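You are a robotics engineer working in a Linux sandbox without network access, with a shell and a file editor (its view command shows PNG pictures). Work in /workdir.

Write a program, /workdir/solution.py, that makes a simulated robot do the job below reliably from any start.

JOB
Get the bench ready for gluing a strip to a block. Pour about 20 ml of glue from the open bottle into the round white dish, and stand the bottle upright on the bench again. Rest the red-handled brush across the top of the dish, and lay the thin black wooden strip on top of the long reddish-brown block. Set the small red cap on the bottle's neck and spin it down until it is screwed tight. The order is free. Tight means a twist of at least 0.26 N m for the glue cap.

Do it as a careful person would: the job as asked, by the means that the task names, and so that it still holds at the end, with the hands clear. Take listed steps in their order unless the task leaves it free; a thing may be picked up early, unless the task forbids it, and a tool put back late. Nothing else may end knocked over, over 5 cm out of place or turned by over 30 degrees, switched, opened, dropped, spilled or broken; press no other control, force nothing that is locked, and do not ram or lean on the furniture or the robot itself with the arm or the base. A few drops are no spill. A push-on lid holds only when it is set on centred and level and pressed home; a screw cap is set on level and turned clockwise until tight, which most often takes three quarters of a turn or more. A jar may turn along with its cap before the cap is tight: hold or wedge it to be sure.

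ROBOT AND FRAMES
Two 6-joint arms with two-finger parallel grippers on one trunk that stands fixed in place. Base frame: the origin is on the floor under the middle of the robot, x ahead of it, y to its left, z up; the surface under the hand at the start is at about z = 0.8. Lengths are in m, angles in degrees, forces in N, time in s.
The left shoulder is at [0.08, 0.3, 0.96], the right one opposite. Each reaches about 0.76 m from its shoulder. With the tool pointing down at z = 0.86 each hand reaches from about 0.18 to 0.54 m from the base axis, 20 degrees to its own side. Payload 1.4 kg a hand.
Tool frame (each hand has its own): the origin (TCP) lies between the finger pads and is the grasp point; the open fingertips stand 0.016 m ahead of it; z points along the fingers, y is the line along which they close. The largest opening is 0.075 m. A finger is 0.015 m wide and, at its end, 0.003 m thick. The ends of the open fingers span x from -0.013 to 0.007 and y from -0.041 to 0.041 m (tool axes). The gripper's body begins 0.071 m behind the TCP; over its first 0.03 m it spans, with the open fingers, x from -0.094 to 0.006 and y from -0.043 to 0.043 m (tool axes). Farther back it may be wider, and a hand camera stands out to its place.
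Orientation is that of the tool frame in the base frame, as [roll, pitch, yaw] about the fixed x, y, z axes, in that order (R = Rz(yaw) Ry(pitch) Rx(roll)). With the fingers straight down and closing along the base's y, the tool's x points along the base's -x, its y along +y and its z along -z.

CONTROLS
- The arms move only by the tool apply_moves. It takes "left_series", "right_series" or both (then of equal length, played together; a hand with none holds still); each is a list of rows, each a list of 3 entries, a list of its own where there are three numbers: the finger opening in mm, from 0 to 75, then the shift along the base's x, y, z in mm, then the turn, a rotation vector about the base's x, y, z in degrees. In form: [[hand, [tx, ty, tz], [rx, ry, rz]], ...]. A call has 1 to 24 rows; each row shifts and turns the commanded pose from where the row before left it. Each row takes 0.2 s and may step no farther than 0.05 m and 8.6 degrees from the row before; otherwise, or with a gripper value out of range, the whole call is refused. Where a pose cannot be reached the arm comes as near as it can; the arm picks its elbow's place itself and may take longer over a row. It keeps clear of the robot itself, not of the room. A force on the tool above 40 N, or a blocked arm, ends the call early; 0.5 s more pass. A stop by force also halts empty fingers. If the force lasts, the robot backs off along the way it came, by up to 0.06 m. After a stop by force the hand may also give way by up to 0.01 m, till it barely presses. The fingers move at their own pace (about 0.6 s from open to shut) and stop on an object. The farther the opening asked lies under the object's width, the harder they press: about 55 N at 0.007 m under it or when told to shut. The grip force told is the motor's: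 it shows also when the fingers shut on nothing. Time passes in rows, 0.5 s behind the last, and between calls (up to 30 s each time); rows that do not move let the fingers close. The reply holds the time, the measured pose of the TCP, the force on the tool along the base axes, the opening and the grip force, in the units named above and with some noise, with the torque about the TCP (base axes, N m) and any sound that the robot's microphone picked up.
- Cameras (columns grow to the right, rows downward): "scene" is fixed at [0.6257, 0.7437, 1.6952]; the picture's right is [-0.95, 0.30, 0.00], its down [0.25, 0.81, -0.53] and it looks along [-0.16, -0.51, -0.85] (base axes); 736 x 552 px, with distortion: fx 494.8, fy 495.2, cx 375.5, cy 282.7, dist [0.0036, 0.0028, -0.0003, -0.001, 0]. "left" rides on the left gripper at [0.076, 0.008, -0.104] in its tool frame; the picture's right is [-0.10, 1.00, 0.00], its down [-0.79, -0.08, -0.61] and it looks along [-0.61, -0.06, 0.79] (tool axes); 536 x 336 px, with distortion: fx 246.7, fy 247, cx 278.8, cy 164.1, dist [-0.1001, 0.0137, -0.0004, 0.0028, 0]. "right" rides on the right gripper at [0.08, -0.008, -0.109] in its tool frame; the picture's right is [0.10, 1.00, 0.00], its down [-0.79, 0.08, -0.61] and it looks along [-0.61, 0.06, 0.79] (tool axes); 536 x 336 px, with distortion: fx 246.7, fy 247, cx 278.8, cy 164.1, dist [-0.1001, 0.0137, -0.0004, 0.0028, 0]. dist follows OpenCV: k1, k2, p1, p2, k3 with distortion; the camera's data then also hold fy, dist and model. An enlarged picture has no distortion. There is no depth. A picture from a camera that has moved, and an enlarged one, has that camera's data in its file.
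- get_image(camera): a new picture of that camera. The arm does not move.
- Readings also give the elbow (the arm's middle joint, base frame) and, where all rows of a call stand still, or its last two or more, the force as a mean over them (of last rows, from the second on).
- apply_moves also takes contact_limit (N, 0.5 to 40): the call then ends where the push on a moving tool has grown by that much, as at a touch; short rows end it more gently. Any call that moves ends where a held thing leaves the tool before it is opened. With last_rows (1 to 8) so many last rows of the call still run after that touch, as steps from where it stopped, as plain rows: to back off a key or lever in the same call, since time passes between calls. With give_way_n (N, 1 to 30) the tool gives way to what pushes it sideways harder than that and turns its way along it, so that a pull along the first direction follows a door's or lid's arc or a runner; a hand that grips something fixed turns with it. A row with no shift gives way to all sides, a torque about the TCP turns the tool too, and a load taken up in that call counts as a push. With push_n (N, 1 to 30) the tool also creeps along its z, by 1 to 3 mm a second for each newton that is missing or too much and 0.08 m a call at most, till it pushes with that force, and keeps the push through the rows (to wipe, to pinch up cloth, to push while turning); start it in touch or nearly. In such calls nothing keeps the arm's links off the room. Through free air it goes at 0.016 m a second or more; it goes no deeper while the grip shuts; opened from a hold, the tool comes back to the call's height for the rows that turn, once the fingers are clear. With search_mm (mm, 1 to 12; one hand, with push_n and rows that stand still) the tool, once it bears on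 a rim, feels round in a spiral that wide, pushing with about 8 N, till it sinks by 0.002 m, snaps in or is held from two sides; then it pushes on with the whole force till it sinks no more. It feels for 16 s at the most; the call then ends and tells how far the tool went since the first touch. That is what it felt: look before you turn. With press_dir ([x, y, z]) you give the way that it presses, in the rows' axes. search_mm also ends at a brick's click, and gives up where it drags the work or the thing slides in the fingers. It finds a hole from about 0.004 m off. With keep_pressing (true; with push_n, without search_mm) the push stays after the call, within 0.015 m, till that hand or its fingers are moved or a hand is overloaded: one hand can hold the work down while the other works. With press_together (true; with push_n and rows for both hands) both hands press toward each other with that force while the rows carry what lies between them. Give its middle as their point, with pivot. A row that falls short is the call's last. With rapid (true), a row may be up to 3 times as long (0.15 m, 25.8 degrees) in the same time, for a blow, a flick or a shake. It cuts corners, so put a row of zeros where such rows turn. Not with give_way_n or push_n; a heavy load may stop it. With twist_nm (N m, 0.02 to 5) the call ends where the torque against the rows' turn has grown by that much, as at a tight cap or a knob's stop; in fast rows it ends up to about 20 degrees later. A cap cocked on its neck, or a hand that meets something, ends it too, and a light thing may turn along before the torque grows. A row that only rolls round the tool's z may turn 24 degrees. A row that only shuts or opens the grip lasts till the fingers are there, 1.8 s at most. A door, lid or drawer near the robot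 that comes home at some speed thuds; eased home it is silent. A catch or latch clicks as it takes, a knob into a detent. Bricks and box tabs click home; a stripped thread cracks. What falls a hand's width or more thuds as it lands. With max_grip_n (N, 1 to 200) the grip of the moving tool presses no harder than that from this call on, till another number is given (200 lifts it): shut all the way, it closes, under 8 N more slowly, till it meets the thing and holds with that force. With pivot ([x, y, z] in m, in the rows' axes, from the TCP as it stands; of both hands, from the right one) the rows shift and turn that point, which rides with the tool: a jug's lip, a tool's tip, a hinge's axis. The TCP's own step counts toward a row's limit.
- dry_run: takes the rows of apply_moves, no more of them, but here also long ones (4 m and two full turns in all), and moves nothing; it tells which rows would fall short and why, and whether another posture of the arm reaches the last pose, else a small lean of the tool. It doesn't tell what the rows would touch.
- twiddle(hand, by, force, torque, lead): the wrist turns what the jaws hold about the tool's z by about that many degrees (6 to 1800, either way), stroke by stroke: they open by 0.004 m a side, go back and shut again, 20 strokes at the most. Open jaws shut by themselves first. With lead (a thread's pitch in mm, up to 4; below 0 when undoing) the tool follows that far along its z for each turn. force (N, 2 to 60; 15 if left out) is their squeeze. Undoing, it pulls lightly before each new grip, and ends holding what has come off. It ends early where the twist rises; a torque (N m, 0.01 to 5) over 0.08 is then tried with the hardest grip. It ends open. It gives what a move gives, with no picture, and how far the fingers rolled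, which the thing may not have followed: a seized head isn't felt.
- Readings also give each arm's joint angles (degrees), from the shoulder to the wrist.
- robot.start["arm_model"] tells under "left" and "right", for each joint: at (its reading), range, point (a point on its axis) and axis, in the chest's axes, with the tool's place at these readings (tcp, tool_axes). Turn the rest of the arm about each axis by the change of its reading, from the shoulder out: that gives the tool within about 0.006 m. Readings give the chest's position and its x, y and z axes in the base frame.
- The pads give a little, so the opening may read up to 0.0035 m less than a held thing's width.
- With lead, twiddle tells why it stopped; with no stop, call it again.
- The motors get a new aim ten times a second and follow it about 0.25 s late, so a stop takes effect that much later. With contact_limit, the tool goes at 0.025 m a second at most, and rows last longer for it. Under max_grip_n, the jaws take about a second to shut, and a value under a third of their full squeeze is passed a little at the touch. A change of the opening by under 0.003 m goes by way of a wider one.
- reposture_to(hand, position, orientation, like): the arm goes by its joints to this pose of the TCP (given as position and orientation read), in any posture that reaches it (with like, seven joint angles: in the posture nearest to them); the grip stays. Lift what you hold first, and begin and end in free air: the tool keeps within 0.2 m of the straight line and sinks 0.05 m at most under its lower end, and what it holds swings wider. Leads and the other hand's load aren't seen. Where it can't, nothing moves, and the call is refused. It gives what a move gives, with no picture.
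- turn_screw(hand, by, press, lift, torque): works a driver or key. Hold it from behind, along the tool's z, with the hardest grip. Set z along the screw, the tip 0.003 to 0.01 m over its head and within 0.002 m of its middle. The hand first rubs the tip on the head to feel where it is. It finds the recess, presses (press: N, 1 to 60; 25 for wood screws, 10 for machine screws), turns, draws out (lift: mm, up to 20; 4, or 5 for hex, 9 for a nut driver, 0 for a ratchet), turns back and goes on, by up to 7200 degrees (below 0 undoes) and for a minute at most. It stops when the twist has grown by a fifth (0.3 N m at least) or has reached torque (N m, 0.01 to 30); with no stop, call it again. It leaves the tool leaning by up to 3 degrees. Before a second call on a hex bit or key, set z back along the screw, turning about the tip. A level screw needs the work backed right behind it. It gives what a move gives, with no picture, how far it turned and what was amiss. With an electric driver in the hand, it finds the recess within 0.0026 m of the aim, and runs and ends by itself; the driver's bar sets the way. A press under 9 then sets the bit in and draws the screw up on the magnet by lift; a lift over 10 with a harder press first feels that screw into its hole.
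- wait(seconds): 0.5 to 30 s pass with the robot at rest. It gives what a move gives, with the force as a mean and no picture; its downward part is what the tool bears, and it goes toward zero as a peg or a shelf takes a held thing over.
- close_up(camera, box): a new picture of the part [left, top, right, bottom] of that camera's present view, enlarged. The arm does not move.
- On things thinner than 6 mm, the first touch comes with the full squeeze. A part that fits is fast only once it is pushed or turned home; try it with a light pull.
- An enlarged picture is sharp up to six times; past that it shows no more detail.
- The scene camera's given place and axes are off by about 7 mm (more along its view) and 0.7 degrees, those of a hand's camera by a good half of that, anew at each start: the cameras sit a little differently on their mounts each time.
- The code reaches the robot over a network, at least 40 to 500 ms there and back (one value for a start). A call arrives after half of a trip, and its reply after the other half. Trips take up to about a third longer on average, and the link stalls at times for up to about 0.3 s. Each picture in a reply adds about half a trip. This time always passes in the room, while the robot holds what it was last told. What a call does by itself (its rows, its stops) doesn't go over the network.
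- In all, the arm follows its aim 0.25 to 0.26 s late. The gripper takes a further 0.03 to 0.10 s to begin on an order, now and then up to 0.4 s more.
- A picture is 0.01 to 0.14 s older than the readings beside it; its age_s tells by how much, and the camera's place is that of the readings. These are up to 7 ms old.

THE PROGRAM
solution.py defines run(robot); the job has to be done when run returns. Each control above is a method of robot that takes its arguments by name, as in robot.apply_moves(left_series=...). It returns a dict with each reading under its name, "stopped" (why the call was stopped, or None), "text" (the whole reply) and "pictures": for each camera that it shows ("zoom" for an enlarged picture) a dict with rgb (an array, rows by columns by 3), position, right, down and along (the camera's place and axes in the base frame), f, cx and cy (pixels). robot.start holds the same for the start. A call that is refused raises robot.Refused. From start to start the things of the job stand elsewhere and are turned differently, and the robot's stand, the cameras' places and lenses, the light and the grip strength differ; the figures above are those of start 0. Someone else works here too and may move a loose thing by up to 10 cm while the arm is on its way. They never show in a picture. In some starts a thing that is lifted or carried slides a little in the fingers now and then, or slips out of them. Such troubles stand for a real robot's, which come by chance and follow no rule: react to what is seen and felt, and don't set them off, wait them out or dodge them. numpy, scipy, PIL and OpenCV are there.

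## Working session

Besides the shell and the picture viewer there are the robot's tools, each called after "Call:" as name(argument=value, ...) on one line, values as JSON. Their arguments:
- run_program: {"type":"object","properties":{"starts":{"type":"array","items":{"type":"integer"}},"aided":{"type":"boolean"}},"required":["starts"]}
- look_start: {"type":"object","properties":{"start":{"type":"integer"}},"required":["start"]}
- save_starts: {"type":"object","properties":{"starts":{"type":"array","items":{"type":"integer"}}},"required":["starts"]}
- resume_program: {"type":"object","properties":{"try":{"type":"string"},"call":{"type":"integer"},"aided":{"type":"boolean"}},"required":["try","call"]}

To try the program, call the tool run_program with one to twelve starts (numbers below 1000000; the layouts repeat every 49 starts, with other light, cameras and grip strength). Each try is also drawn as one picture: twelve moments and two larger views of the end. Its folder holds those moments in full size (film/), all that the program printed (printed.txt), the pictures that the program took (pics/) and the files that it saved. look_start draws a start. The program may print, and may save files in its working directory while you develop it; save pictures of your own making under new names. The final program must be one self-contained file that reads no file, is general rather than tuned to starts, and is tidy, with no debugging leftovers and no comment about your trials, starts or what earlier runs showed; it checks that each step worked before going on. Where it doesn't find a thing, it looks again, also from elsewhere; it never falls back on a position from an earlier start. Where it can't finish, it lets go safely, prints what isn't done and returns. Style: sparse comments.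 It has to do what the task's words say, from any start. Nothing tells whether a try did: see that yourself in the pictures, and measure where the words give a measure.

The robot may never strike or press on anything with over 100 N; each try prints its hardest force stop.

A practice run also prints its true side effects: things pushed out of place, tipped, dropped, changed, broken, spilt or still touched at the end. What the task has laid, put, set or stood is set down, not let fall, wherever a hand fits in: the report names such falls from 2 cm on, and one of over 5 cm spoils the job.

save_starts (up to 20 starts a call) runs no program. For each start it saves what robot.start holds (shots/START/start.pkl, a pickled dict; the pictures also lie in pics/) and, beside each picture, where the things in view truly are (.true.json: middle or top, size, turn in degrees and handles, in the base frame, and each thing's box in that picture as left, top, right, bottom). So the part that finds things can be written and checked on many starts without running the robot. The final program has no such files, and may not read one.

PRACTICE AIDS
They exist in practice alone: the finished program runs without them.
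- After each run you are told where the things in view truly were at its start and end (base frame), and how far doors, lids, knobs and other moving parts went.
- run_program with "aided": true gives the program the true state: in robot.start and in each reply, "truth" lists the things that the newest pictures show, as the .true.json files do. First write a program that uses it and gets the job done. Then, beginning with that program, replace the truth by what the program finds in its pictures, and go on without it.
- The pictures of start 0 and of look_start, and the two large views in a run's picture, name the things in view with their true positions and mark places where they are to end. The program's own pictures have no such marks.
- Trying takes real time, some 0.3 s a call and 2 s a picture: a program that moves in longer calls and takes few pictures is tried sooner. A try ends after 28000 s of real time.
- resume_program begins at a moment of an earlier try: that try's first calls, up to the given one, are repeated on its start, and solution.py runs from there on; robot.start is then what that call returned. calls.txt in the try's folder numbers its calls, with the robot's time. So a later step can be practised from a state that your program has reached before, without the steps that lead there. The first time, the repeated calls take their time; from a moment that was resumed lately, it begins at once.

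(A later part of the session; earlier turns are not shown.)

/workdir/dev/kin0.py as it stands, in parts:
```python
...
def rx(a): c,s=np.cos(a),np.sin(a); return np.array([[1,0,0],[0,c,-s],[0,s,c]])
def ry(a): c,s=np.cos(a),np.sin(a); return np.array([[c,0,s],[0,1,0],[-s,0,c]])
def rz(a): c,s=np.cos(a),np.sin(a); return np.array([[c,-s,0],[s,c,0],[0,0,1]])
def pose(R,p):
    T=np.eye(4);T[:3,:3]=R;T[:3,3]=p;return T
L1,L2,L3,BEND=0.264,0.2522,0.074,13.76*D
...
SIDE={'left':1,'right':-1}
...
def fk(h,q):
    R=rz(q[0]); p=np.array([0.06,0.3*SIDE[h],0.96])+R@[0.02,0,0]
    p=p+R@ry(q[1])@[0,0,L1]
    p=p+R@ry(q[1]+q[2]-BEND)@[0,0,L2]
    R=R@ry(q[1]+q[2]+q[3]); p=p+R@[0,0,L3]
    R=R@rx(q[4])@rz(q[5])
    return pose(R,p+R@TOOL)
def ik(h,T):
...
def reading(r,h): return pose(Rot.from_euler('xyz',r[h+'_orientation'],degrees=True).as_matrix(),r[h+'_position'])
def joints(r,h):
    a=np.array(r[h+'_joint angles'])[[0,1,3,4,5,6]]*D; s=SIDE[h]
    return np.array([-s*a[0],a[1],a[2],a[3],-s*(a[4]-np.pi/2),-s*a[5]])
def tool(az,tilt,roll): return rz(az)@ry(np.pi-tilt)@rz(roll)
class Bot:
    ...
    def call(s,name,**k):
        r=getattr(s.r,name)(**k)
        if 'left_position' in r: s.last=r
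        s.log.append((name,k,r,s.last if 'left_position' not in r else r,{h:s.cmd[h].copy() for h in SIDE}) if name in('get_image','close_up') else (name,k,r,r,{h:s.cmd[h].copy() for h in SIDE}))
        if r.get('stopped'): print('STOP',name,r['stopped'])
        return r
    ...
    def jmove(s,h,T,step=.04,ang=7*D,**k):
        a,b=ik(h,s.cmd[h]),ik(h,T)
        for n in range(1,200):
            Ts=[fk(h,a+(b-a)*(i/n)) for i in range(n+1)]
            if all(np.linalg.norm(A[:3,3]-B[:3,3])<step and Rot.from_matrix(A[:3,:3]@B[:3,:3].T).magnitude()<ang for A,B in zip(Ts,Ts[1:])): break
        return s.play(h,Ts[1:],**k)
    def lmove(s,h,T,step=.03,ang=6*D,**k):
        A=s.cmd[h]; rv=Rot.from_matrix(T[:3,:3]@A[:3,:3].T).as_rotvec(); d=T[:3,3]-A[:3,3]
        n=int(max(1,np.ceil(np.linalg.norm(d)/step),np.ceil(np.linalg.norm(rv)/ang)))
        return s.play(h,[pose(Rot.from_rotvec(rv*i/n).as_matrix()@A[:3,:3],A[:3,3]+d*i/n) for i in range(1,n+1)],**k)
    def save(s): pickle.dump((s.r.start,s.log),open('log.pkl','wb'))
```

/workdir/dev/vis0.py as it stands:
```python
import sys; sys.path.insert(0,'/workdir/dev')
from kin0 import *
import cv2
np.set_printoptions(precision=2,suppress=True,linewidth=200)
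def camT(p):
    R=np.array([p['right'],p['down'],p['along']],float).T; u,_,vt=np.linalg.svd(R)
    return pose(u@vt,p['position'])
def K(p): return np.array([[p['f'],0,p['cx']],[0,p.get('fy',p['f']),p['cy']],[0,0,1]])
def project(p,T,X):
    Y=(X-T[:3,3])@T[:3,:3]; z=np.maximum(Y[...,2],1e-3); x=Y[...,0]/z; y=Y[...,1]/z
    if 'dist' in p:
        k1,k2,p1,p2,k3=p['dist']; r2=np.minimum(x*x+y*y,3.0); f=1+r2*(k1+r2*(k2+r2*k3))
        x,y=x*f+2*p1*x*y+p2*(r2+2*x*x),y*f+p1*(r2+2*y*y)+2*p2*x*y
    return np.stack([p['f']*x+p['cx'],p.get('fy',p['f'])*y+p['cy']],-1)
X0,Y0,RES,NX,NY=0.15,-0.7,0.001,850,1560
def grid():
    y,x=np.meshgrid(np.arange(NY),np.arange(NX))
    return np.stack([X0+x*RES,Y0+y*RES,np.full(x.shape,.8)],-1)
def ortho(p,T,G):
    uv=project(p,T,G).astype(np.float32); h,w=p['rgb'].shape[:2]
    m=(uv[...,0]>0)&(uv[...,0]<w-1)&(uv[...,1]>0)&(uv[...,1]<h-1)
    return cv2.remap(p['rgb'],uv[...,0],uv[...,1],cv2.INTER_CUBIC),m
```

View /workdir/dev/v.png

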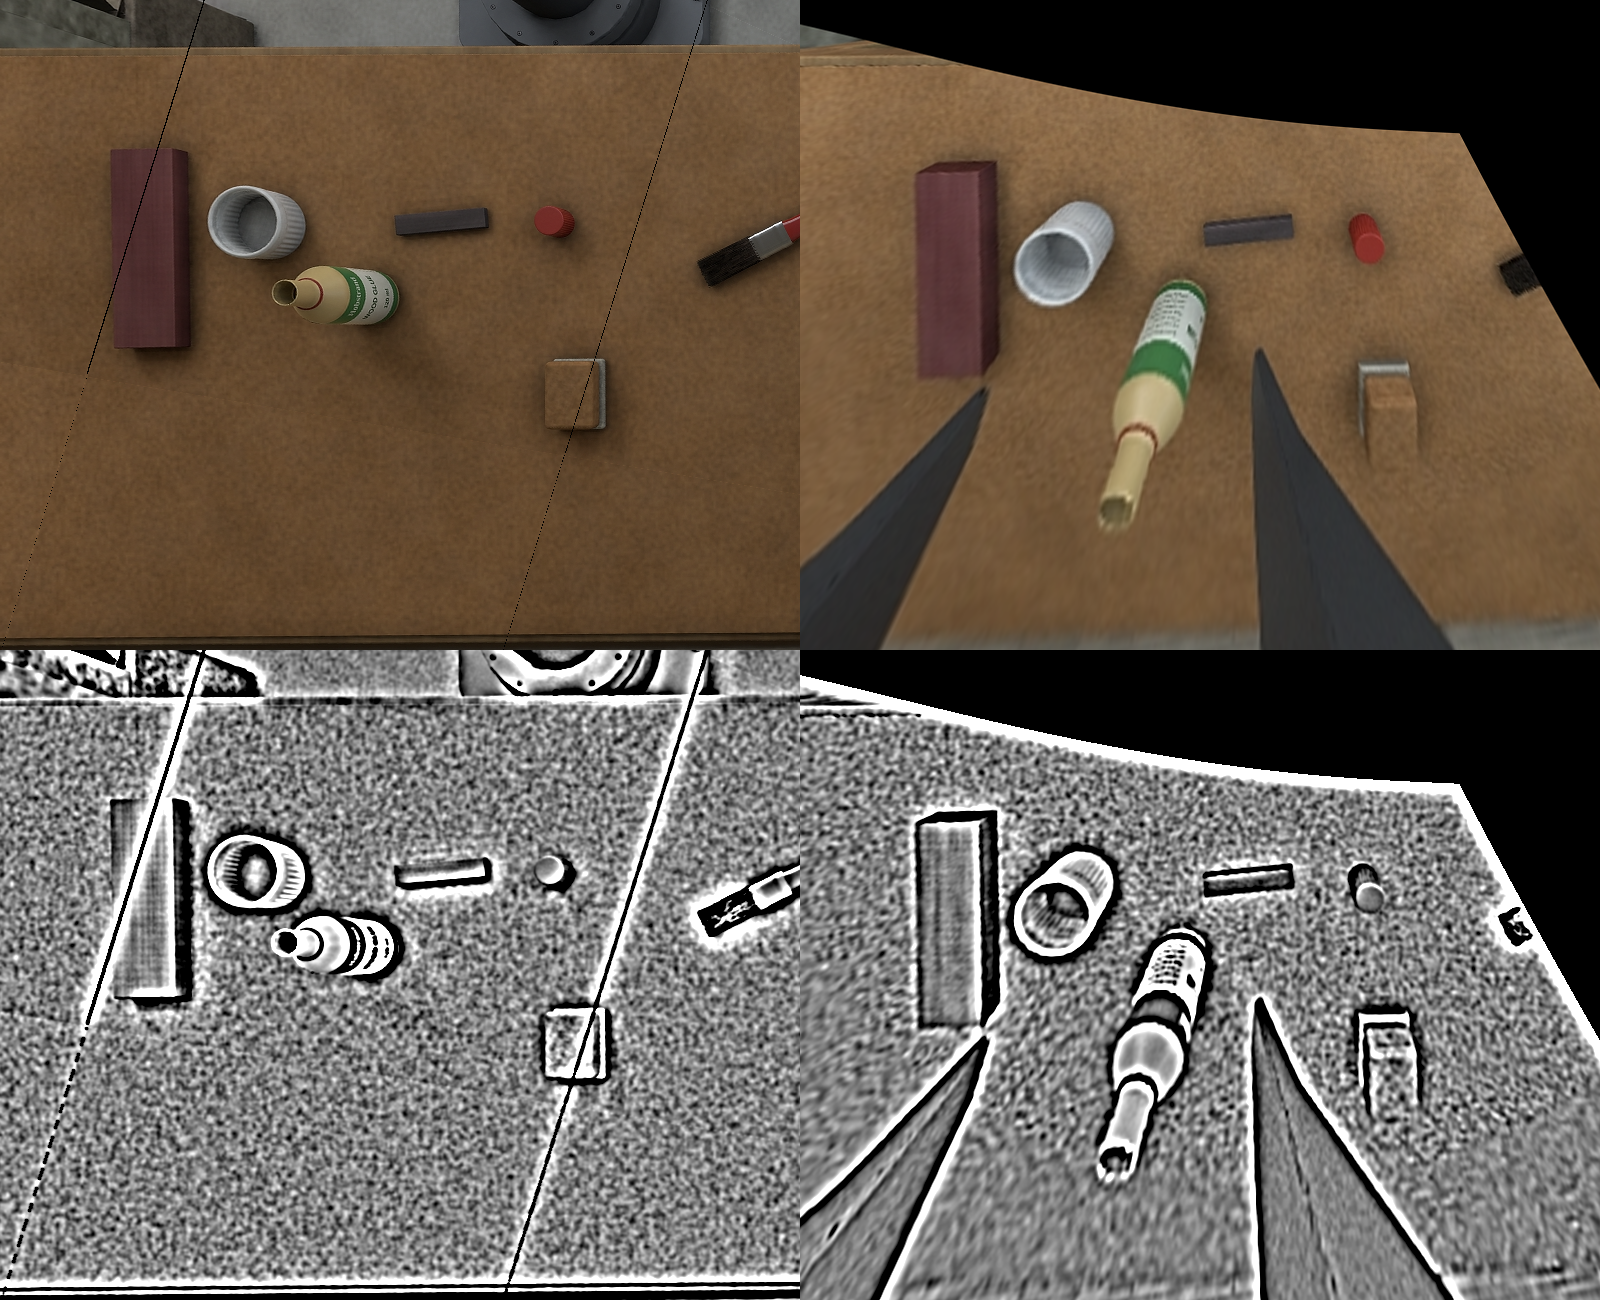

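```bash
cd /workdir; cat >> dev/vis0.py <<'E'
from scipy.optimize import least_squares
def cork(rgb):
    f=cv2.GaussianBlur(rgb.astype(np.float32),(0,0),1.5)+3
    a=np.log(f[...,0]/f[...,1]); b=np.log(f[...,1]/f[...,2])
    return (a>.2)&(a<.62)&(b>.2)&(b<.9)
def texture(rgb,m):
    m=cv2.erode((m&cork(rgb)).astype(np.uint8),np.ones((7,7),np.uint8)).astype(np.float32)
    g=np.log(rgb.astype(np.float32).sum(-1)+10)
    lo=cv2.GaussianBlur(g*m,(0,0),5)/(cv2.GaussianBlur(m,(0,0),5)+1e-4)
    t=cv2.GaussianBlur((g-lo)*m,(0,0),1.0)
    s=np.sqrt(cv2.GaussianBlur(t*t,(0,0),8)/(cv2.GaussianBlur(m,(0,0),8)+1e-3))
    return (t/(s+2e-3)*m).astype(np.float32),m>0
def match(p,T,G,Mt,Mm,rad,half=20,stride=30,maxd=.5):
    o,m=ortho(p,T,G); m&=np.linalg.norm(G-T[:3,3],axis=-1)<maxd
    t,m=texture(o,m); A=[];B=[];S=[]
    for i in range(half+rad,NX-half-rad,stride):
        for j in range(half+rad,NY-half-rad,stride):
            if not m[i,j] or m[i-half:i+half+1,j-half:j+half+1].mean()<.85: continue
            c=cv2.matchTemplate(Mt[i-half-rad:i+half+rad+1,j-half-rad:j+half+rad+1],t[i-half:i+half+1,j-half:j+half+1],cv2.TM_CCORR_NORMED)
            _,s,_,(x,y)=cv2.minMaxLoc(c)
            if s<.3 or not(0<x<2*rad and 0<y<2*rad): continue
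            dx=.5*(c[y,x-1]-c[y,x+1])/(c[y,x-1]-2*s+c[y,x+1]); dy=.5*(c[y-1,x]-c[y+1,x])/(c[y-1,x]-2*s+c[y+1,x])
            A.append(G[i,j]); B.append(G[i,j]+np.array([y+dy-rad,x+dx-rad,0])*RES); S.append(s)
    return np.array(A),np.array(B),np.array(S)
def expm(x): return pose(Rot.from_rotvec(x[3:]).as_matrix(),x[:3])
def solve(T,A,B,thr):
    rays=(A-T[:3,3])@T[:3,:3]
    H,inl=cv2.findHomography(A[:,:2],B[:,:2],cv2.RANSAC,thr,maxIters=5000); inl=inl[:,0]>0
    def res(x):
        U=T@expm(x); d=rays[inl]@U[:3,:3].T; return ((U[:3,3]+d*((.8-U[2,3])/d[:,2])[:,None])-B[inl])[:,:2].ravel()*1000
    s=least_squares(res,np.zeros(6),x_scale=[1,1,1,4,4,4],loss='soft_l1',f_scale=.5)
    return T@expm(s.x),inl,np.sqrt(np.mean(s.fun**2))
def register(p,T,G,Mt,Mm):
    for rad,thr in((50,.003),(6,.0015)):
        A,B,S=match(p,T,G,Mt,Mm,rad)
        if len(A)<8: return None
        T,inl,rms=solve(T,A,B,thr)
    return T,len(A),inl.sum(),rms,np.median(S[inl]),(project(p,T,B[inl]),A[inl],B[inl])
E
cat > dev/reg1.py <<'E'
from vis0 import *
for run in sys.argv[1:]:
  st,log=pickle.load(open(f'/workdir/runs/{run}/log.pkl','rb'))
  G=grid(); M=np.zeros((NX,NY,3),np.uint8); Mm=np.zeros((NX,NY),bool)
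  for n,k,r,l,c in log:
    if n=='close_up':
        p=r['pictures']['zoom']; o,m=ortho(p,camT(p),G); M[m]=o[m]; Mm|=m
  Mt,Mm=texture(M,Mm); out=[]
  for n,k,r,l,c in log:
    if n=='get_image' and k['camera']!='scene':
        h=k['camera']; p=r['pictures'][h]; T=camT(p); t=time.time(); z=register(p,T,G,Mt,Mm)
        if z is None: print(h,'fail'); continue
        E=reading(l,h); U=z[0]@np.linalg.inv(T)@E
        print(h,'q',np.round(joints(l,h)/D).astype(int),z[1],z[2],'%.2f %.2f'%z[3:5],'dp',(U[:3,3]-E[:3,3])*1000,'dr',Rot.from_matrix(U[:3,:3]@E[:3,:3].T).as_rotvec()/D)
        out.append((h,joints(l,h),E,T,z[0],z[2],z[3],c[h],l))
  pickle.dump(out,open(f'/workdir/dev/reg_{run}.pkl','wb'))
E
cd dev; time python3 reg1.py 005_start0 005_start1 > reg.txt; head -12 reg.txt; sed -n '31,40p;61,68p;91,98p' reg.txt; grep -c fail reg.txt
```

```text
left q [-37  47  30  74   4  80] 62 62 0.28 0.93 dp [ 7.66 -0.14 10.44] dr [ 0.47 -0.22  0.14]
left q [-21   2  97  59 -22  46] 61 61 0.14 0.96 dp [-6.81 -7.36 11.67] dr [ 0.21  0.01 -0.25]
left q [-12   4  94  59  10  -8] 85 85 0.14 0.94 dp [-11.17  -6.91   7.75] dr [0.65 0.11 0.01]
left q [  1  19  80  54   4 -64] 108 108 0.25 0.95 dp [-10.57 -20.21   8.83] dr [ 0.25  0.57 -0.12]
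left q [-39   4 104  42 -11  86] 59 59 0.22 0.95 dp [ 3.63 -2.45 11.92] dr [ 0.36 -0.15  0.02]
left q [-10  34  56  80  -7  -6] 111 111 0.17 0.94 dp [ -8.77 -11.81  12.59] dr [ 0.4   0.27 -0.07]
left q [-22   4  99  53 -10 -72] 80 80 0.20 0.95 dp [-10.31 -17.91   7.93] dr [0.54 0.58 0.1 ]
left q [-32  17  81  64 -12 -48] 90 89 0.14 0.95 dp [-10.58 -12.15   8.79] dr [0.72 0.36 0.15]
left q [-31  36  46  77   7 -86] 63 63 0.22 0.96 dp [ -5.94 -15.3   11.81] dr [ 0.77  0.49 -0.25]
left q [-24   1 103  42  -7 -93] 60 60 0.20 0.96 dp [ -9.87 -20.3    7.65] dr [ 0.58  0.66 -0.22]
left q [-24   0 105  42  -1 -79] 62 62 0.15 0.97 dp [-10.99 -16.57   7.04] dr [ 0.77  0.51 -0.07]
left q [-13  25  76  49  14  83] 71 71 0.17 0.96 dp [1.28 0.56 8.75] dr [ 0.23 -0.11  0.06]
right q [ 15  -5 115  44  30 -75] 107 107 0.29 0.93 dp [  6.53 -21.39  -2.62] dr [-0.64  3.55  2.89]
right q [ 25   3  90  60 -10  62] 78 78 0.21 0.93 dp [  1.51 -16.12  -1.16] dr [-0.81  0.26  3.21]
right q [ 40  33  55  55   2 -85] 50 50 0.19 0.90 dp [  9.16 -21.11  -8.53] dr [-2.05  1.19  3.52]
right q [ 24  -7 101  59   9  74] 75 75 0.16 0.92 dp [  1.07 -12.78  -5.1 ] dr [-1.35  1.05  3.58]
right q [ 3  5 93 79  4 94] 97 97 0.21 0.94 dp [  4.45 -10.8   -1.89] dr [0.67 0.97 3.27]
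right q [ 15  26  63  72 -17  12] 83 83 0.20 0.92 dp [  1.12 -18.06   0.78] dr [0.12 0.42 3.04]
right q [ 14  20  80  48  -3 -67] 89 89 0.36 0.88 dp [  5.38 -18.98  -5.99] dr [-0.42  1.53  3.8 ]
right q [ 31  22  69  64  21 -32] 76 76 0.34 0.90 dp [  4.7  -21.39  -4.16] dr [-1.26  2.7   3.43]
right q [ 13  20  70  74 -15 -39] 72 72 0.32 0.90 dp [  2.   -18.54  -0.86] dr [0.58 0.85 3.39]
right q [ 25  27  67  73  16 -34] 95 95 0.37 0.93 dp [  3.37 -21.79  -1.74] dr [-0.21  2.79  3.16]
left fail
left fail
left fail
left fail
left fail
left fail
left fail
left fail
right q [ 16  -5 115  43  30 -75] 127 127 0.30 0.95 dp [-17.32  10.05   0.09] dr [-1.95  1.91  2.65]
right q [ 26   3  90  60 -10  62] 78 78 0.20 0.95 dp [-19.07   6.61  -3.15] dr [-2.33 -2.15  2.58]
right q [ 41  33  54  55   3 -85] 94 94 0.28 0.95 dp [-20.36  10.93  -2.8 ] dr [-2.48 -0.48  2.71]
right q [ 24  -7 101  59   9  74] 83 83 0.23 0.94 dp [-21.12   6.53  -3.24] dr [-2.86 -1.39  3.25]
right q [ 3  5 93 78  4 93] 89 89 0.17 0.96 dp [-21.52   6.74  -3.83] dr [-2.27 -0.4   3.88]
right q [ 15  26  62  72 -17  12] 102 102 0.14 0.96 dp [-17.81   7.39  -0.99] dr [-1.57 -1.34  2.92]
right q [ 14  20  80  48  -3 -67] 102 101 0.33 0.93 dp [-19.03  13.7   -2.06] dr [-1.96  0.33  3.28]
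right q [ 31  22  69  64  21 -32] 89 89 0.28 0.94 dp [-17.38  10.36   1.68] dr [-2.27  0.61  3.14]
30
real	0m39.199s
user	0m37.616s
sys	0m3.277s
```

```bash
cd /workdir/dev; python3 - <<'E'
from vis0 import *
for s in range(40):
    d=pickle.load(open(f'/workdir/shots/{s}/start.pkl','rb'))
    o=''
    for c in('left','right'):
        f=d['pictures'][c]['rgb'][70:120,200:340].reshape(-1,3).astype(float); m=np.median(f,0)
        o+=f"{c} {m} {np.log(m[0]/m[1]):.2f} {np.log(m[1]/m[2]):.2f} | "
    if s<16: print(s,o)
st,log=pickle.load(open('/workdir/runs/005_start1/log.pkl','rb'))
hp=[r['pictures']['left']['rgb'] for n,k,r,l,c in log if n=='get_image' and k['camera']=='left']
hr=[r['pictures']['right']['rgb'] for n,k,r,l,c in log if n=='get_image' and k['camera']=='right']
cv2.imwrite('v.png',np.vstack([np.hstack(hp[1:3]),np.hstack(hr[1:3])])[...,::-1])
E
```

```text
0 left [139. 108.  75.] 0.25 0.36 | right [153. 110.  70.] 0.33 0.45 | 
1 left [129. 111.  78.] 0.15 0.35 | right [128.  79.  73.] 0.48 0.08 | 
2 left [144. 109.  75.] 0.28 0.37 | right [153. 118.  77.] 0.26 0.43 | 
3 left [135. 104.  70.] 0.26 0.40 | right [129.   78.5  73. ] 0.50 0.07 | 
4 left [129.  97.  60.] 0.29 0.48 | right [171. 129.  80.] 0.28 0.48 | 
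5 left [124.  94.  65.] 0.28 0.37 | right [142. 106.  68.] 0.29 0.44 | 
6 left [146. 108.  68.] 0.30 0.46 | right [188. 146.  96.] 0.25 0.42 | 
7 left [122.  94.  62.] 0.26 0.42 | right [134. 105.  70.] 0.24 0.41 | 
8 left [157. 114.  73.] 0.32 0.45 | right [166. 128.  80.] 0.26 0.47 | 
9 left [137. 107.  75.] 0.25 0.36 | right [152. 116.  80.] 0.27 0.37 | 
10 left [168. 132.  89.] 0.24 0.39 | right [212. 161. 106.] 0.28 0.42 | 
11 left [170. 137.  95.] 0.22 0.37 | right [167. 144. 104.] 0.15 0.33 | 
12 left [151. 113.  75.] 0.29 0.41 | right [145. 110.  74.] 0.28 0.40 | 
13 left [140. 108.  73.] 0.26 0.39 | right [190. 143.  97.] 0.28 0.39 | 
14 left [128.  94.  60.] 0.31 0.45 | right [138. 101.  63.] 0.31 0.47 | 
15 left [119.  91.  59.] 0.27 0.43 | right [177. 131.  82.] 0.30 0.47 | 
```

View /workdir/dev/v.png

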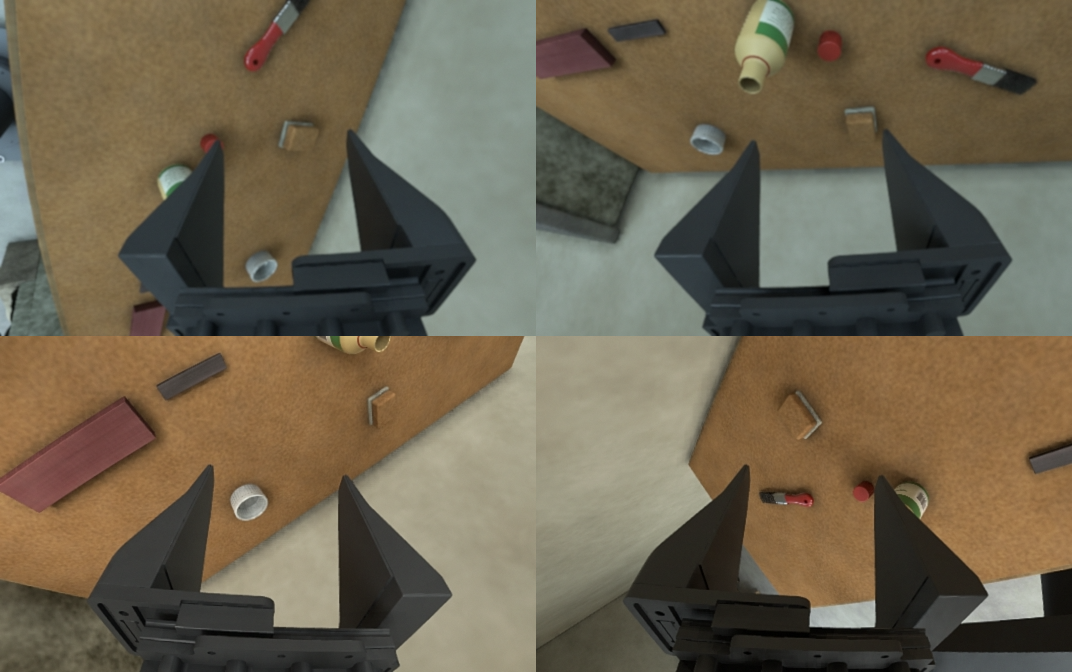

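```bash
cd /workdir/dev; python3 - <<'E'
s=open('vis0.py').read()
s=s.replace("""    return (a>.2)&(a<.62)&(b>.2)&(b<.9)""","""    k=m&(b>.2)&(a>.05)
    if k.sum()<100: return k
    return (abs(a-np.median(a[k]))<.1)&(abs(b-np.median(b[k]))<.17)""").replace("def cork(rgb)","def cork(rgb,m)").replace("cork(rgb))","cork(rgb,m))")
open('vis0.py','w').write(s)
E
python3 reg1.py 005_start0 005_start1 > reg.txt; sed -n '61,66p' reg.txt; grep -c fail reg.txt
cat > fit1.py <<'E'
from vis0 import *
def chain(h,q):
    R=rz(q[0]); o=np.array([0.06,0.3*SIDE[h],0.96]); P=[o];A=[np.array([0,0,1.])]
    p=o+R@[0.02,0,0]; P.append(p);A.append(R[:,1])
    p=p+R@ry(q[1])@[0,0,L1]; P.append(p);A.append(R[:,1])
    p=p+R@ry(q[1]+q[2]-BEND)@[0,0,L2]; P.append(p);A.append(R[:,1])
    R=R@ry(q[1]+q[2]+q[3]); p=p+R@[0,0,L3]; P.append(p);A.append(R[:,0])
    R=R@rx(q[4]); P.append(p);A.append(R[:,2]); R=R@rz(q[5])
    return np.array(P),np.array(A),R
def grav(h,q):
    P,A,R=chain(h,q)
    ms=[(1,1.3,(P[1]+P[2])/2),(2,1.0,(P[2]+P[3])/2),(3,.45,(P[3]+P[4])/2),(4,.4,P[4]+R@[0,0,.02]),(5,.7,P[4]+R@[0.005,0,.08])]
    return np.array([sum(np.cross(c-P[j],[0,0,-9.81*m])@A[j] for k,m,c in ms if k>=j) for j in range(6)])
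if __name__=='__main__':
  for run in sys.argv[1:]:
    out=pickle.load(open(f'reg_{run}.pkl','rb'))
    for mode in('off','off+comp','off+comp+bl'):
        def model(x,o,prev):
            h,q,E,T=o[:4]; y=x[6+(h=='right')*24:][:24]; g=grav(h,q); q=ik(h,E)
            dq=y[:6].copy()
            if 'comp' in mode: dq+=y[12:18]*g
            if 'bl' in mode: dq+=y[18:24]*np.tanh(g/.05)
            return expm(x[:6])@fk(h,q+dq)@np.linalg.inv(fk(h,q))@E@np.linalg.inv(E)@T@expm(y[6:12])
        def res(x):
            r=[]
            for i,o in enumerate(out):
                U=model(x,o,None); d=np.linalg.inv(U)@o[4]
                r+=list(d[:3,3]*1000)+list(Rot.from_matrix(d[:3,:3]).as_rotvec()*250)
            return np.r_[r,x*10]
        s=least_squares(res,np.zeros(54),x_scale=.01)
        r=s.fun[:len(out)*6].reshape(-1,6)
        print(run,mode,'rms mm',r[:,:3].std(0),'deg',r[:,3:].std(0)/250/D,'world',s.x[:3]*1000,s.x[3:6]/D)
        for k in(0,1):
            y=s.x[6+k*24:][:24]; print('   off',y[:6]/D,'cam',y[6:9]*1000,y[9:12]/D,'comp',y[12:18]/D,'bl',y[18:]/D)
E
time python3 fit1.py 005_start0 005_start1
```

```text
left q [-37  45  33  73   4  80] 92 91 0.38 0.91 dp [-23.44   5.1    5.44] dr [ 2.16 -3.68 -0.8 ]
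left q [-21   2  97  58 -22  46] 92 92 0.38 0.89 dp [-28.97   6.57   6.57] dr [ 2.91 -1.72 -1.29]
left q [-12   4  94  58  10  -8] 77 76 0.33 0.85 dp [-26.33   6.7    2.56] dr [ 3.41 -2.44 -1.35]
left q [  1  19  79  55   4 -64] 104 104 0.45 0.85 dp [-26.88   7.85   2.95] dr [ 3.71 -1.18 -1.42]
left q [-39   4 104  42 -11  86] 108 108 0.48 0.89 dp [-25.97   5.79   7.41] dr [ 2.49 -3.13 -0.75]
left q [-10  34  57  79  -7  -6] 123 123 0.37 0.89 dp [-25.93   6.2    4.56] dr [ 3.04 -1.2  -2.22]
0
005_start0 off rms mm [0.65 0.99 0.69] deg [0.13 0.16 0.12] world [ 16.   -20.42  -0.86] [-0.18 -0.47  0.57]
   off [-0.07  0.03  0.57  0.24  0.11 -0.07] cam [  1.91   0.97 -17.  ] [-0.06 -0.03  0.78] comp [ 0. -0.  0. -0. -0.  0.] bl [-0. -0. -0. -0.  0. -0.]
   off [-0.95  0.47  0.08  1.51 -1.57 -2.08] cam [-0.77 -4.15 -1.65] [-0.37  1.13 -0.91] comp [0. 0. 0. 0. 0. 0.] bl [0. 0. 0. 0. 0. 0.]
005_start0 off+comp rms mm [0.65 0.96 0.63] deg [0.12 0.14 0.09] world [ 19.57 -20.32  -1.55] [-0.17 -0.65  0.55]
   off [-0.02 -0.37  0.92  0.14  0.18  0.41] cam [  0.84   0.66 -16.56] [0.01 0.28 0.41] comp [ 0.    0.04 -0.06  0.46  0.7   3.1 ] bl [-0.  0. -0.  0. -0. -0.]
   off [-0.91  0.35 -1.17  1.73 -1.6  -1.3 ] cam [-2.45 -4.45 -1.37] [-0.34  1.59 -1.49] comp [-0.    0.02  0.2  -0.02  0.51  5.09] bl [0. 0. 0. 0. 0. 0.]
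005_start0 off+comp+bl rms mm [0.66 0.95 0.63] deg [0.11 0.14 0.09] world [ 19.94 -20.24  -1.56] [-0.17 -0.67  0.55]
   off [-0.02 -0.18  0.47  0.07  0.19  0.41] cam [  0.83   0.63 -16.54] [0.01 0.28 0.4 ] comp [-0.    0.04 -0.06  0.46  0.67 -0.07] bl [-0.   -0.18  0.47  0.07  0.01  0.21]
   off [-0.91  0.19 -0.54 -0.45 -1.61 -1.31] cam [-2.43 -4.49 -1.32] [-0.35  1.58 -1.49] comp [-0.    0.02  0.19 -0.05 -0.12  0.01] bl [-0.    0.19 -0.54  2.21  0.13  0.34]
005_start1 off rms mm [1.27 1.22 1.04] deg [0.19 0.18 0.14] world [-25.7    2.7    5.02] [-0.04  0.    1.37]
   off [-1.78  0.27  0.41 -2.02 -2.85  1.63] cam [-1.45  0.15 -0.62] [ 0.05 -0.42  0.63] comp [-0. -0. -0.  0.  0. -0.] bl [-0. -0.  0.  0. -0. -0.]
   off [-0.19  0.16  0.94 -0.54  1.44 -1.86] cam [-2.48 -1.74  2.62] [-0.76  1.05 -0.34] comp [0. 0. 0. 0. 0. 0.] bl [0. 0. 0. 0. 0. 0.]
005_start1 off+comp rms mm [1.25 1.21 0.96] deg [0.17 0.16 0.12] world [-22.34   3.3    4.43] [-0.   -0.18  1.38]
   off [-1.76  0.   -1.5  -1.9  -2.76  1.75] cam [-1.73 -0.4   0.03] [ 0.13 -0.33  0.54] comp [0.   0.04 0.32 0.12 0.88 2.87] bl [-0.  0. -0.  0. -0.  0.]
   off [-0.19  0.14 -0.68 -0.32  1.42 -1.4 ] cam [-3.44 -2.14  3.03] [-0.71  1.32 -0.68] comp [0.   0.01 0.26 0.05 0.59 6.25] bl [0. 0. 0. 0. 0. 0.]
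005_start1 off+comp+bl rms mm [1.25 1.21 0.97] deg [0.17 0.16 0.12] world [-22.09   3.37   4.45] [-0.   -0.19  1.38]
   off [-1.76  0.01 -0.75 -0.93 -2.75  1.75] cam [-1.72 -0.43  0.05] [ 0.13 -0.33  0.54] comp [-0.    0.04  0.32  0.12  0.89 -0.13] bl [ 0.    0.01 -0.75 -0.97 -0.    0.2 ]
   off [-0.2   0.08 -0.32 -1.01  1.41 -1.38] cam [-3.49 -2.19  3.08] [-0.72  1.33 -0.69] comp [-0.    0.01  0.25  0.05  0.31 -0.04] bl [-0.    0.08 -0.32  0.71  0.06  0.42]
real	1m17.880s
user	1m22.091s
sys	0m0.072s
```

```bash
cd /workdir/dev; python3 - <<'E'
from vis0 import *
for run in('005_start0','005_start1'):
    out=pickle.load(open(f'reg_{run}.pkl','rb'))
    for h in SIDE:
        O=[o for o in out if o[0]==h]
        d=np.array([(o[2][:3,3]-o[7][:3,3])*1000 for o in O]); dq=np.array([(ik(h,o[2])-ik(h,o[7]))/D for o in O])
        q=np.array([o[1] for o in O]); sg=np.sign(np.diff(q,axis=0))
        print(run,h,'read-cmd mm',d.mean(0),d.std(0),'last',d[-1]); print('    dq mean',dq.mean(0),'sd',dq.std(0),'corr w dir',(dq[1:]*sg).mean(0))
        print('    force sd',np.std([o[8][h+'_ft_force'] for o in O],0),'moment sd',np.std([o[8][h+'_moment'] for o in O],0))
st,log=pickle.load(open('/workdir/runs/005_start0/log.pkl','rb'))
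for n,k,r,l,c in log[14:24]:
    print(n,r.get('time_s'),len(k.get('left_series',[])),r.get('left_position'),list(r.keys())[:4])
E
```

```text
005_start0 left read-cmd mm [0.01 0.2  0.3 ] [1.6  1.53 2.96] last [-1.29  1.21  4.58]
    dq mean [ 0.03  0.01 -0.08  0.12 -0.03  0.02] sd [0.2  0.68 0.64 0.46 0.36 0.27] corr w dir [-0.14 -0.64 -0.4  -0.23 -0.32 -0.21]
    force sd [3.46 1.72 1.75] moment sd [0.04 0.04 0.04]
005_start0 right read-cmd mm [ 0.41 -0.96 -0.34] [1.41 2.01 3.11] last [-0.9   2.39  2.54]
    dq mean [-0.12  0.07 -0.06  0.07 -0.03 -0.07] sd [0.19 0.74 0.84 0.45 0.35 0.25] corr w dir [-0.15 -0.62 -0.33 -0.23 -0.32 -0.2 ]
    force sd [4.19 2.   1.94] moment sd [0.05 0.04 0.04]
005_start1 left read-cmd mm [-0.29  0.51  0.69] [1.67 1.5  2.61] last [-2.59  0.91  5.88]
    dq mean [ 0.05 -0.09 -0.05  0.18 -0.03  0.05] sd [0.19 0.71 0.77 0.59 0.34 0.37] corr w dir [-0.11 -0.6  -0.38 -0.31 -0.3  -0.32]
    force sd [3.47 1.73 1.99] moment sd [0.04 0.05 0.04]
005_start1 right read-cmd mm [ 0.08 -0.54 -0.4 ] [1.5  1.48 3.32] last [-0.7   2.69  1.94]
    dq mean [-0.08  0.    0.08 -0.01 -0.06 -0.12] sd [0.17 0.72 0.61 0.46 0.35 0.33] corr w dir [-0.07 -0.68 -0.46 -0.34 -0.31 -0.28]
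    force sd [4.34 1.85 2.18] moment sd [0.04 0.04 0.03]
apply_moves 14.1 18 [0.5153, -0.0038, 1.038] ['stopped', 'text', 'time_s', 'left_position']
wait 15.2 0 [0.5155, -0.0046, 1.0386] ['stopped', 'text', 'time_s', 'left_position']
get_image None 0 None ['stopped', 'text', 'taken', 'truth']
apply_moves 17.9 9 [0.4053, 0.2678, 1.0362] ['stopped', 'text', 'time_s', 'left_position']
wait 19.1 0 [0.4053, 0.2678, 1.0361] ['stopped', 'text', 'time_s', 'left_position']
get_image None 0 None ['stopped', 'text', 'taken', 'truth']
apply_moves 22.0 10 [0.389, 0.1972, 1.017] ['stopped', 'text', 'time_s', 'left_position']
wait 23.2 0 [0.3891, 0.1973, 1.017] ['stopped', 'text', 'time_s', 'left_position']
get_image None 0 None ['stopped', 'text', 'taken', 'truth']
apply_moves 26.1 10 [0.5096, 0.2544, 1.0138] ['stopped', 'text', 'time_s', 'left_position']
```

```bash
cd /workdir; cat dev/kin0.py > solution.py; cat >> solution.py <<'E'
def run(robot):
    b=Bot(robot)
    for h in SIDE:
        T=b.cmd[h].copy(); T[2,3]+=.1; b.lmove(h,T)
    def snap(h,box=None):
        b.call('wait',seconds=.5); b.call('get_image',camera=h)
        if box: b.call('close_up',camera=h,box=box)
    R=pose(tool(85*D,52*D,0),[.42,-.05,1.08]); print(ik('right',R)/D)
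    b.jmove('right',R)
    for roll in (0,-90,90):
        T=pose(tool(0,0,roll*D),[.40,.16,.99]); print(ik('left',T)/D)
        b.jmove('left',T); snap('right',[150,0,420,230])
    b.jmove('left',pose(tool(0,0,0),[.40,.3,1.0]))
    b.jmove('right',pose(tool(0,0,0),[.40,-.25,1.0]))
    for g in (75,50,25,0,75):
        b.g={h:g for h in SIDE}
        b.call('apply_moves',left_series=[[g,[0,0,0],[0,0,0]]]*3,right_series=[[g,[0,0,0],[0,0,0]]]*3)
        for h in SIDE: b.call('close_up',camera=h,box=[178,95,378,220])
    T=pose(tool(-25*D,55*D,0),[.50,.20,.95]); print(ik('left',T)/D); b.jmove('left',T); snap('left')
    T=pose(tool(-25*D,55*D,0),[.50,.20,.885]); b.lmove('left',T); snap('left',[120,80,400,256])
    T=pose(tool(-25*D,55*D,0),[.50,.20,.97]); b.lmove('left',T)
    b.jmove('left',pose(tool(0,0,0),[.40,.3,1.0]))
    T=pose(tool(45*D,20*D,0),[.51,.02,.90]); print(ik('right',T)/D)
    U=T.copy(); U[2,3]+=.08; U[:2,3]-=.03; b.jmove('right',U); snap('right',[178,20,378,145]); 
    b.save()
E
```

```text
(no output)
```

Call:
run_program(starts=[0])

```text
start 0: the program crashed; ended at 50 s after 42 calls; force stops 0; side effects: none; picture: runs/006_start0/film.png
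truly, at the start (base frame, m): glue bottle middle [0.593, 0.138, 0.857], turned 177.0 degrees; glue dish middle [0.521, 0.037, 0.817], turned 127.0 degrees; cork-faced assembly bench top [0.64, 0.07, 0.8], turned -180.0 degrees; glue brush middle [0.536, 0.54, 0.808], turned -64.0 degrees; ebony strip middle [0.518, 0.207, 0.803], turned -85.0 degrees; mahogany block middle [0.544, -0.076, 0.809], turned 1.0 degrees; glue cap middle [0.52, 0.323, 0.812], turned -180.0 degrees; felt buffing block middle [0.69, 0.343, 0.815], turned -180.0 degrees
truly, at the end (base frame, m): glue bottle middle [0.593, 0.138, 0.857], turned 177.0 degrees; glue dish middle [0.521, 0.037, 0.817], turned 127.0 degrees; cork-faced assembly bench top [0.64, 0.07, 0.8], turned -180.0 degrees; glue brush middle [0.536, 0.54, 0.808], turned -64.0 degrees; ebony strip middle [0.518, 0.207, 0.803], turned -85.0 degrees; mahogany block middle [0.544, -0.076, 0.809], turned 1.0 degrees; glue cap middle [0.52, 0.323, 0.812], turned -180.0 degrees; felt buffing block middle [0.69, 0.343, 0.815], turned -180.0 degrees
[ 22.62854757  17.6172288   70.21822272  61.47300378 -44.27924315
 -49.62953697]
[-2.00310127e+01  3.22827139e+01  6.06655466e+01  8.70517396e+01
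 -2.40342448e-15 -2.00310127e+01]
[-1.57671825e+01  1.80612226e+01  8.12623525e+01  8.06764249e+01
 -1.90664389e-15 -1.05767183e+02]
[-2.84212092e+01  2.62231339e+01  6.98644772e+01  8.39123889e+01
 -3.33960136e-15  6.15787908e+01]
[ -8.88322918   6.70144301 119.69481876  -0.30971439  13.14364826
   9.41044473]
Traceback (most recent call last):
  File "solution.py", line 88, in run
    T=pose(tool(45*D,20*D,0),[.51,.02,.90]); print(ik('right',T)/D)
                                                   ~~~~~~~~~~~~~^~
TypeError: unsupported operand type(s) for /: 'NoneType' and 'float'
```

```bash
cd /workdir/runs/006_start0; ls pics | grep png | tr '\n' ' '; python3 -c "
import cv2,glob,numpy as np
fs=sorted(glob.glob('pics/*zoom*.png'))
ims=[cv2.imread(f) for f in fs]
print([i.shape for i in ims])
f=lambda i:np.clip(255*(i/255.)**.6,0,255).astype(np.uint8)
g=[cv2.imread(f) for f in sorted(glob.glob('pics/*right.png'))[1:4]]
cv2.imwrite('/workdir/dev/v.png',np.vstack([np.hstack([cv2.copyMakeBorder(f(i),0,0,0,536-i.shape[1],0) for i in ims[:3]]),np.hstack([f(i) for i in g])]))
"
```

```text
000_left.png 000_right.png 000_scene.png 007_right.png 008_zoom.png 012_right.png 013_zoom.png 018_right.png 019_zoom.png 024_zoom.png 026_zoom.png 028_zoom.png 029_zoom.png 031_zoom.png 032_zoom.png 035_zoom.png 036_zoom.png 038_zoom.png 039_zoom.png 043_left.png 046_left.png 047_zoom.png [(332, 536, 3), (332, 536, 3), (332, 536, 3), (332, 536, 3), (332, 536, 3), (332, 536, 3), (332, 536, 3), (332, 536, 3), (332, 536, 3), (332, 536, 3), (332, 536, 3), (332, 536, 3), (332, 536, 3), (332, 536, 3)]
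```

View /workdir/dev/v.png

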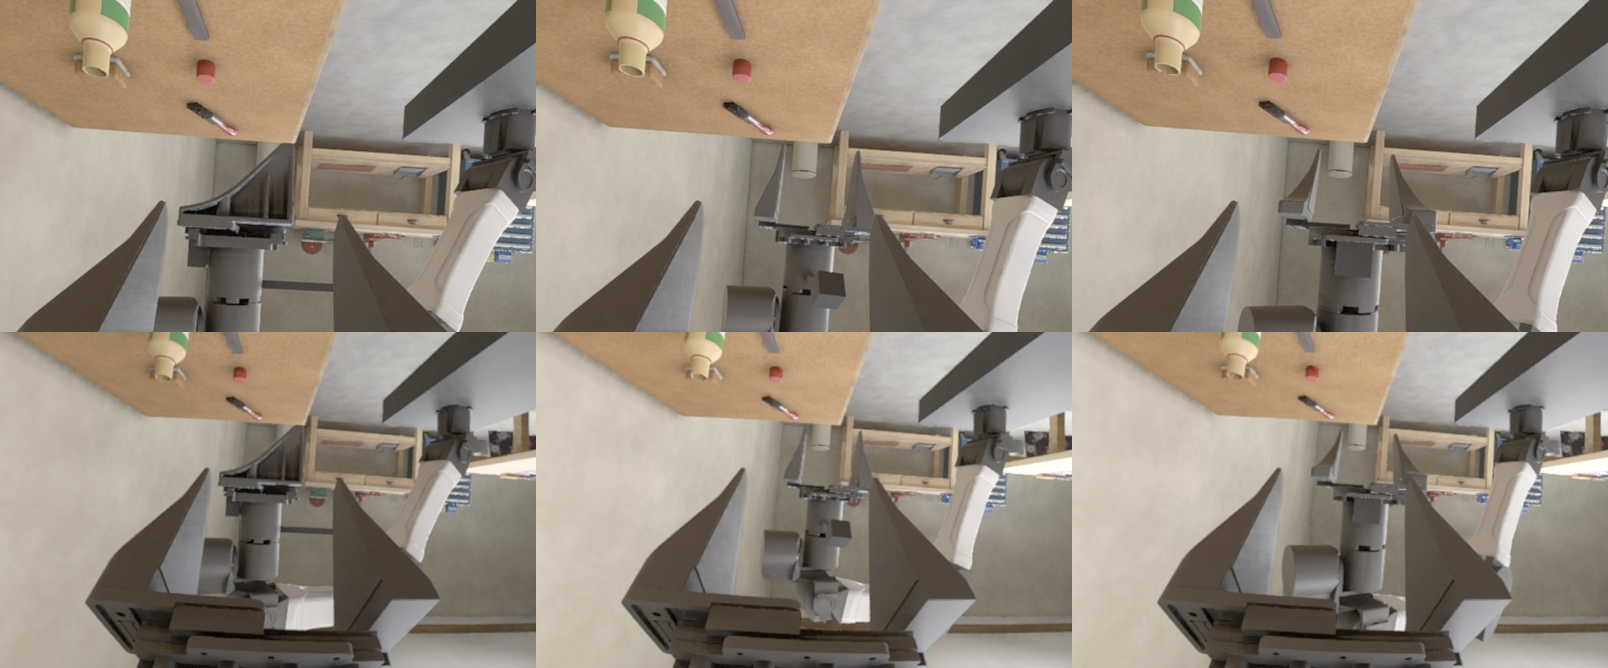

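```bash
cd /workdir/dev; cat > rect.py <<'E'
from vis0 import *
import json
def load(f):
    p=json.load(open(f[:-4]+'.json')); p['rgb']=cv2.imread(f)[...,::-1].copy(); return p
def rect(p,T,o,u,v,ur,vr,s=2.5,gam=.6,step=20):
    U,V=np.meshgrid(np.arange(ur[0],ur[1],1/s),np.arange(vr[0],vr[1],1/s))
    X=o+U[...,None]*u/1000+V[...,None]*v/1000
    uv=project(p,T,X).astype(np.float32); im=cv2.remap(p['rgb'],uv[...,0],uv[...,1],cv2.INTER_CUBIC)
    im=(255*(im/255.)**gam).astype(np.uint8)[...,::-1].copy(); ov=im.copy()
    for a in range(-300,300,step):
        x=int((a-ur[0])*s); y=int((a-vr[0])*s)
        cv2.line(ov,(x,0),(x,2000),(0,255,0),1); cv2.line(ov,(0,y),(2000,y),(0,255,0),1)
    im=cv2.addWeighted(im,.75,ov,.25,0)
    for a in range(-300,300,step):
        x=int((a-ur[0])*s); y=int((a-vr[0])*s)
        cv2.putText(im,str(a),(x-8,10),0,.33,(255,0,0)); cv2.putText(im,str(a),(0,y),0,.33,(255,0,0))
    return im
E
python3 - <<'E'
from rect import *
d='/workdir/runs/006_start0/pics/'
ims=[]
for f,roll in(('007_right',0),('012_right',-90),('018_right',90)):
    p=load(d+f+'.png'); T=camT(p)
    # measured offsets of this start
    T=pose(Rot.from_rotvec(np.array([-1.2,1.8,2.7])*D).as_matrix()@T[:3,:3],T[:3,3]+[0,0,0])
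    L=pose(tool(0,0,roll*D),[.40,.16,.99]); R=L[:3,:3]
    if roll==0: ims.append(rect(p,T,L[:3,3]-R[:,0]*0,R[:,0],R[:,2],(-150,110),(-260,40),2.2))
    else: ims.append(rect(p,T,L[:3,3]-R[:,0]*.0,R[:,1],R[:,2],(-130,110),(-260,40),2.2))
cv2.imwrite('v.png',np.hstack(ims))
z=[cv2.imread(d+f'{n:03d}_zoom.png') for n in(24,28,31,35,26,36)]
cv2.imwrite('v2.png',np.vstack([np.hstack(z[:3]),np.hstack([z[3],z[4],z[5]]),np.hstack([cv2.imread(d+'043_left.png')[:332],cv2.imread(d+'046_left.png')[:332],cv2.imread(d+'047_zoom.png')])]))
E
```

```text
(no output)
```

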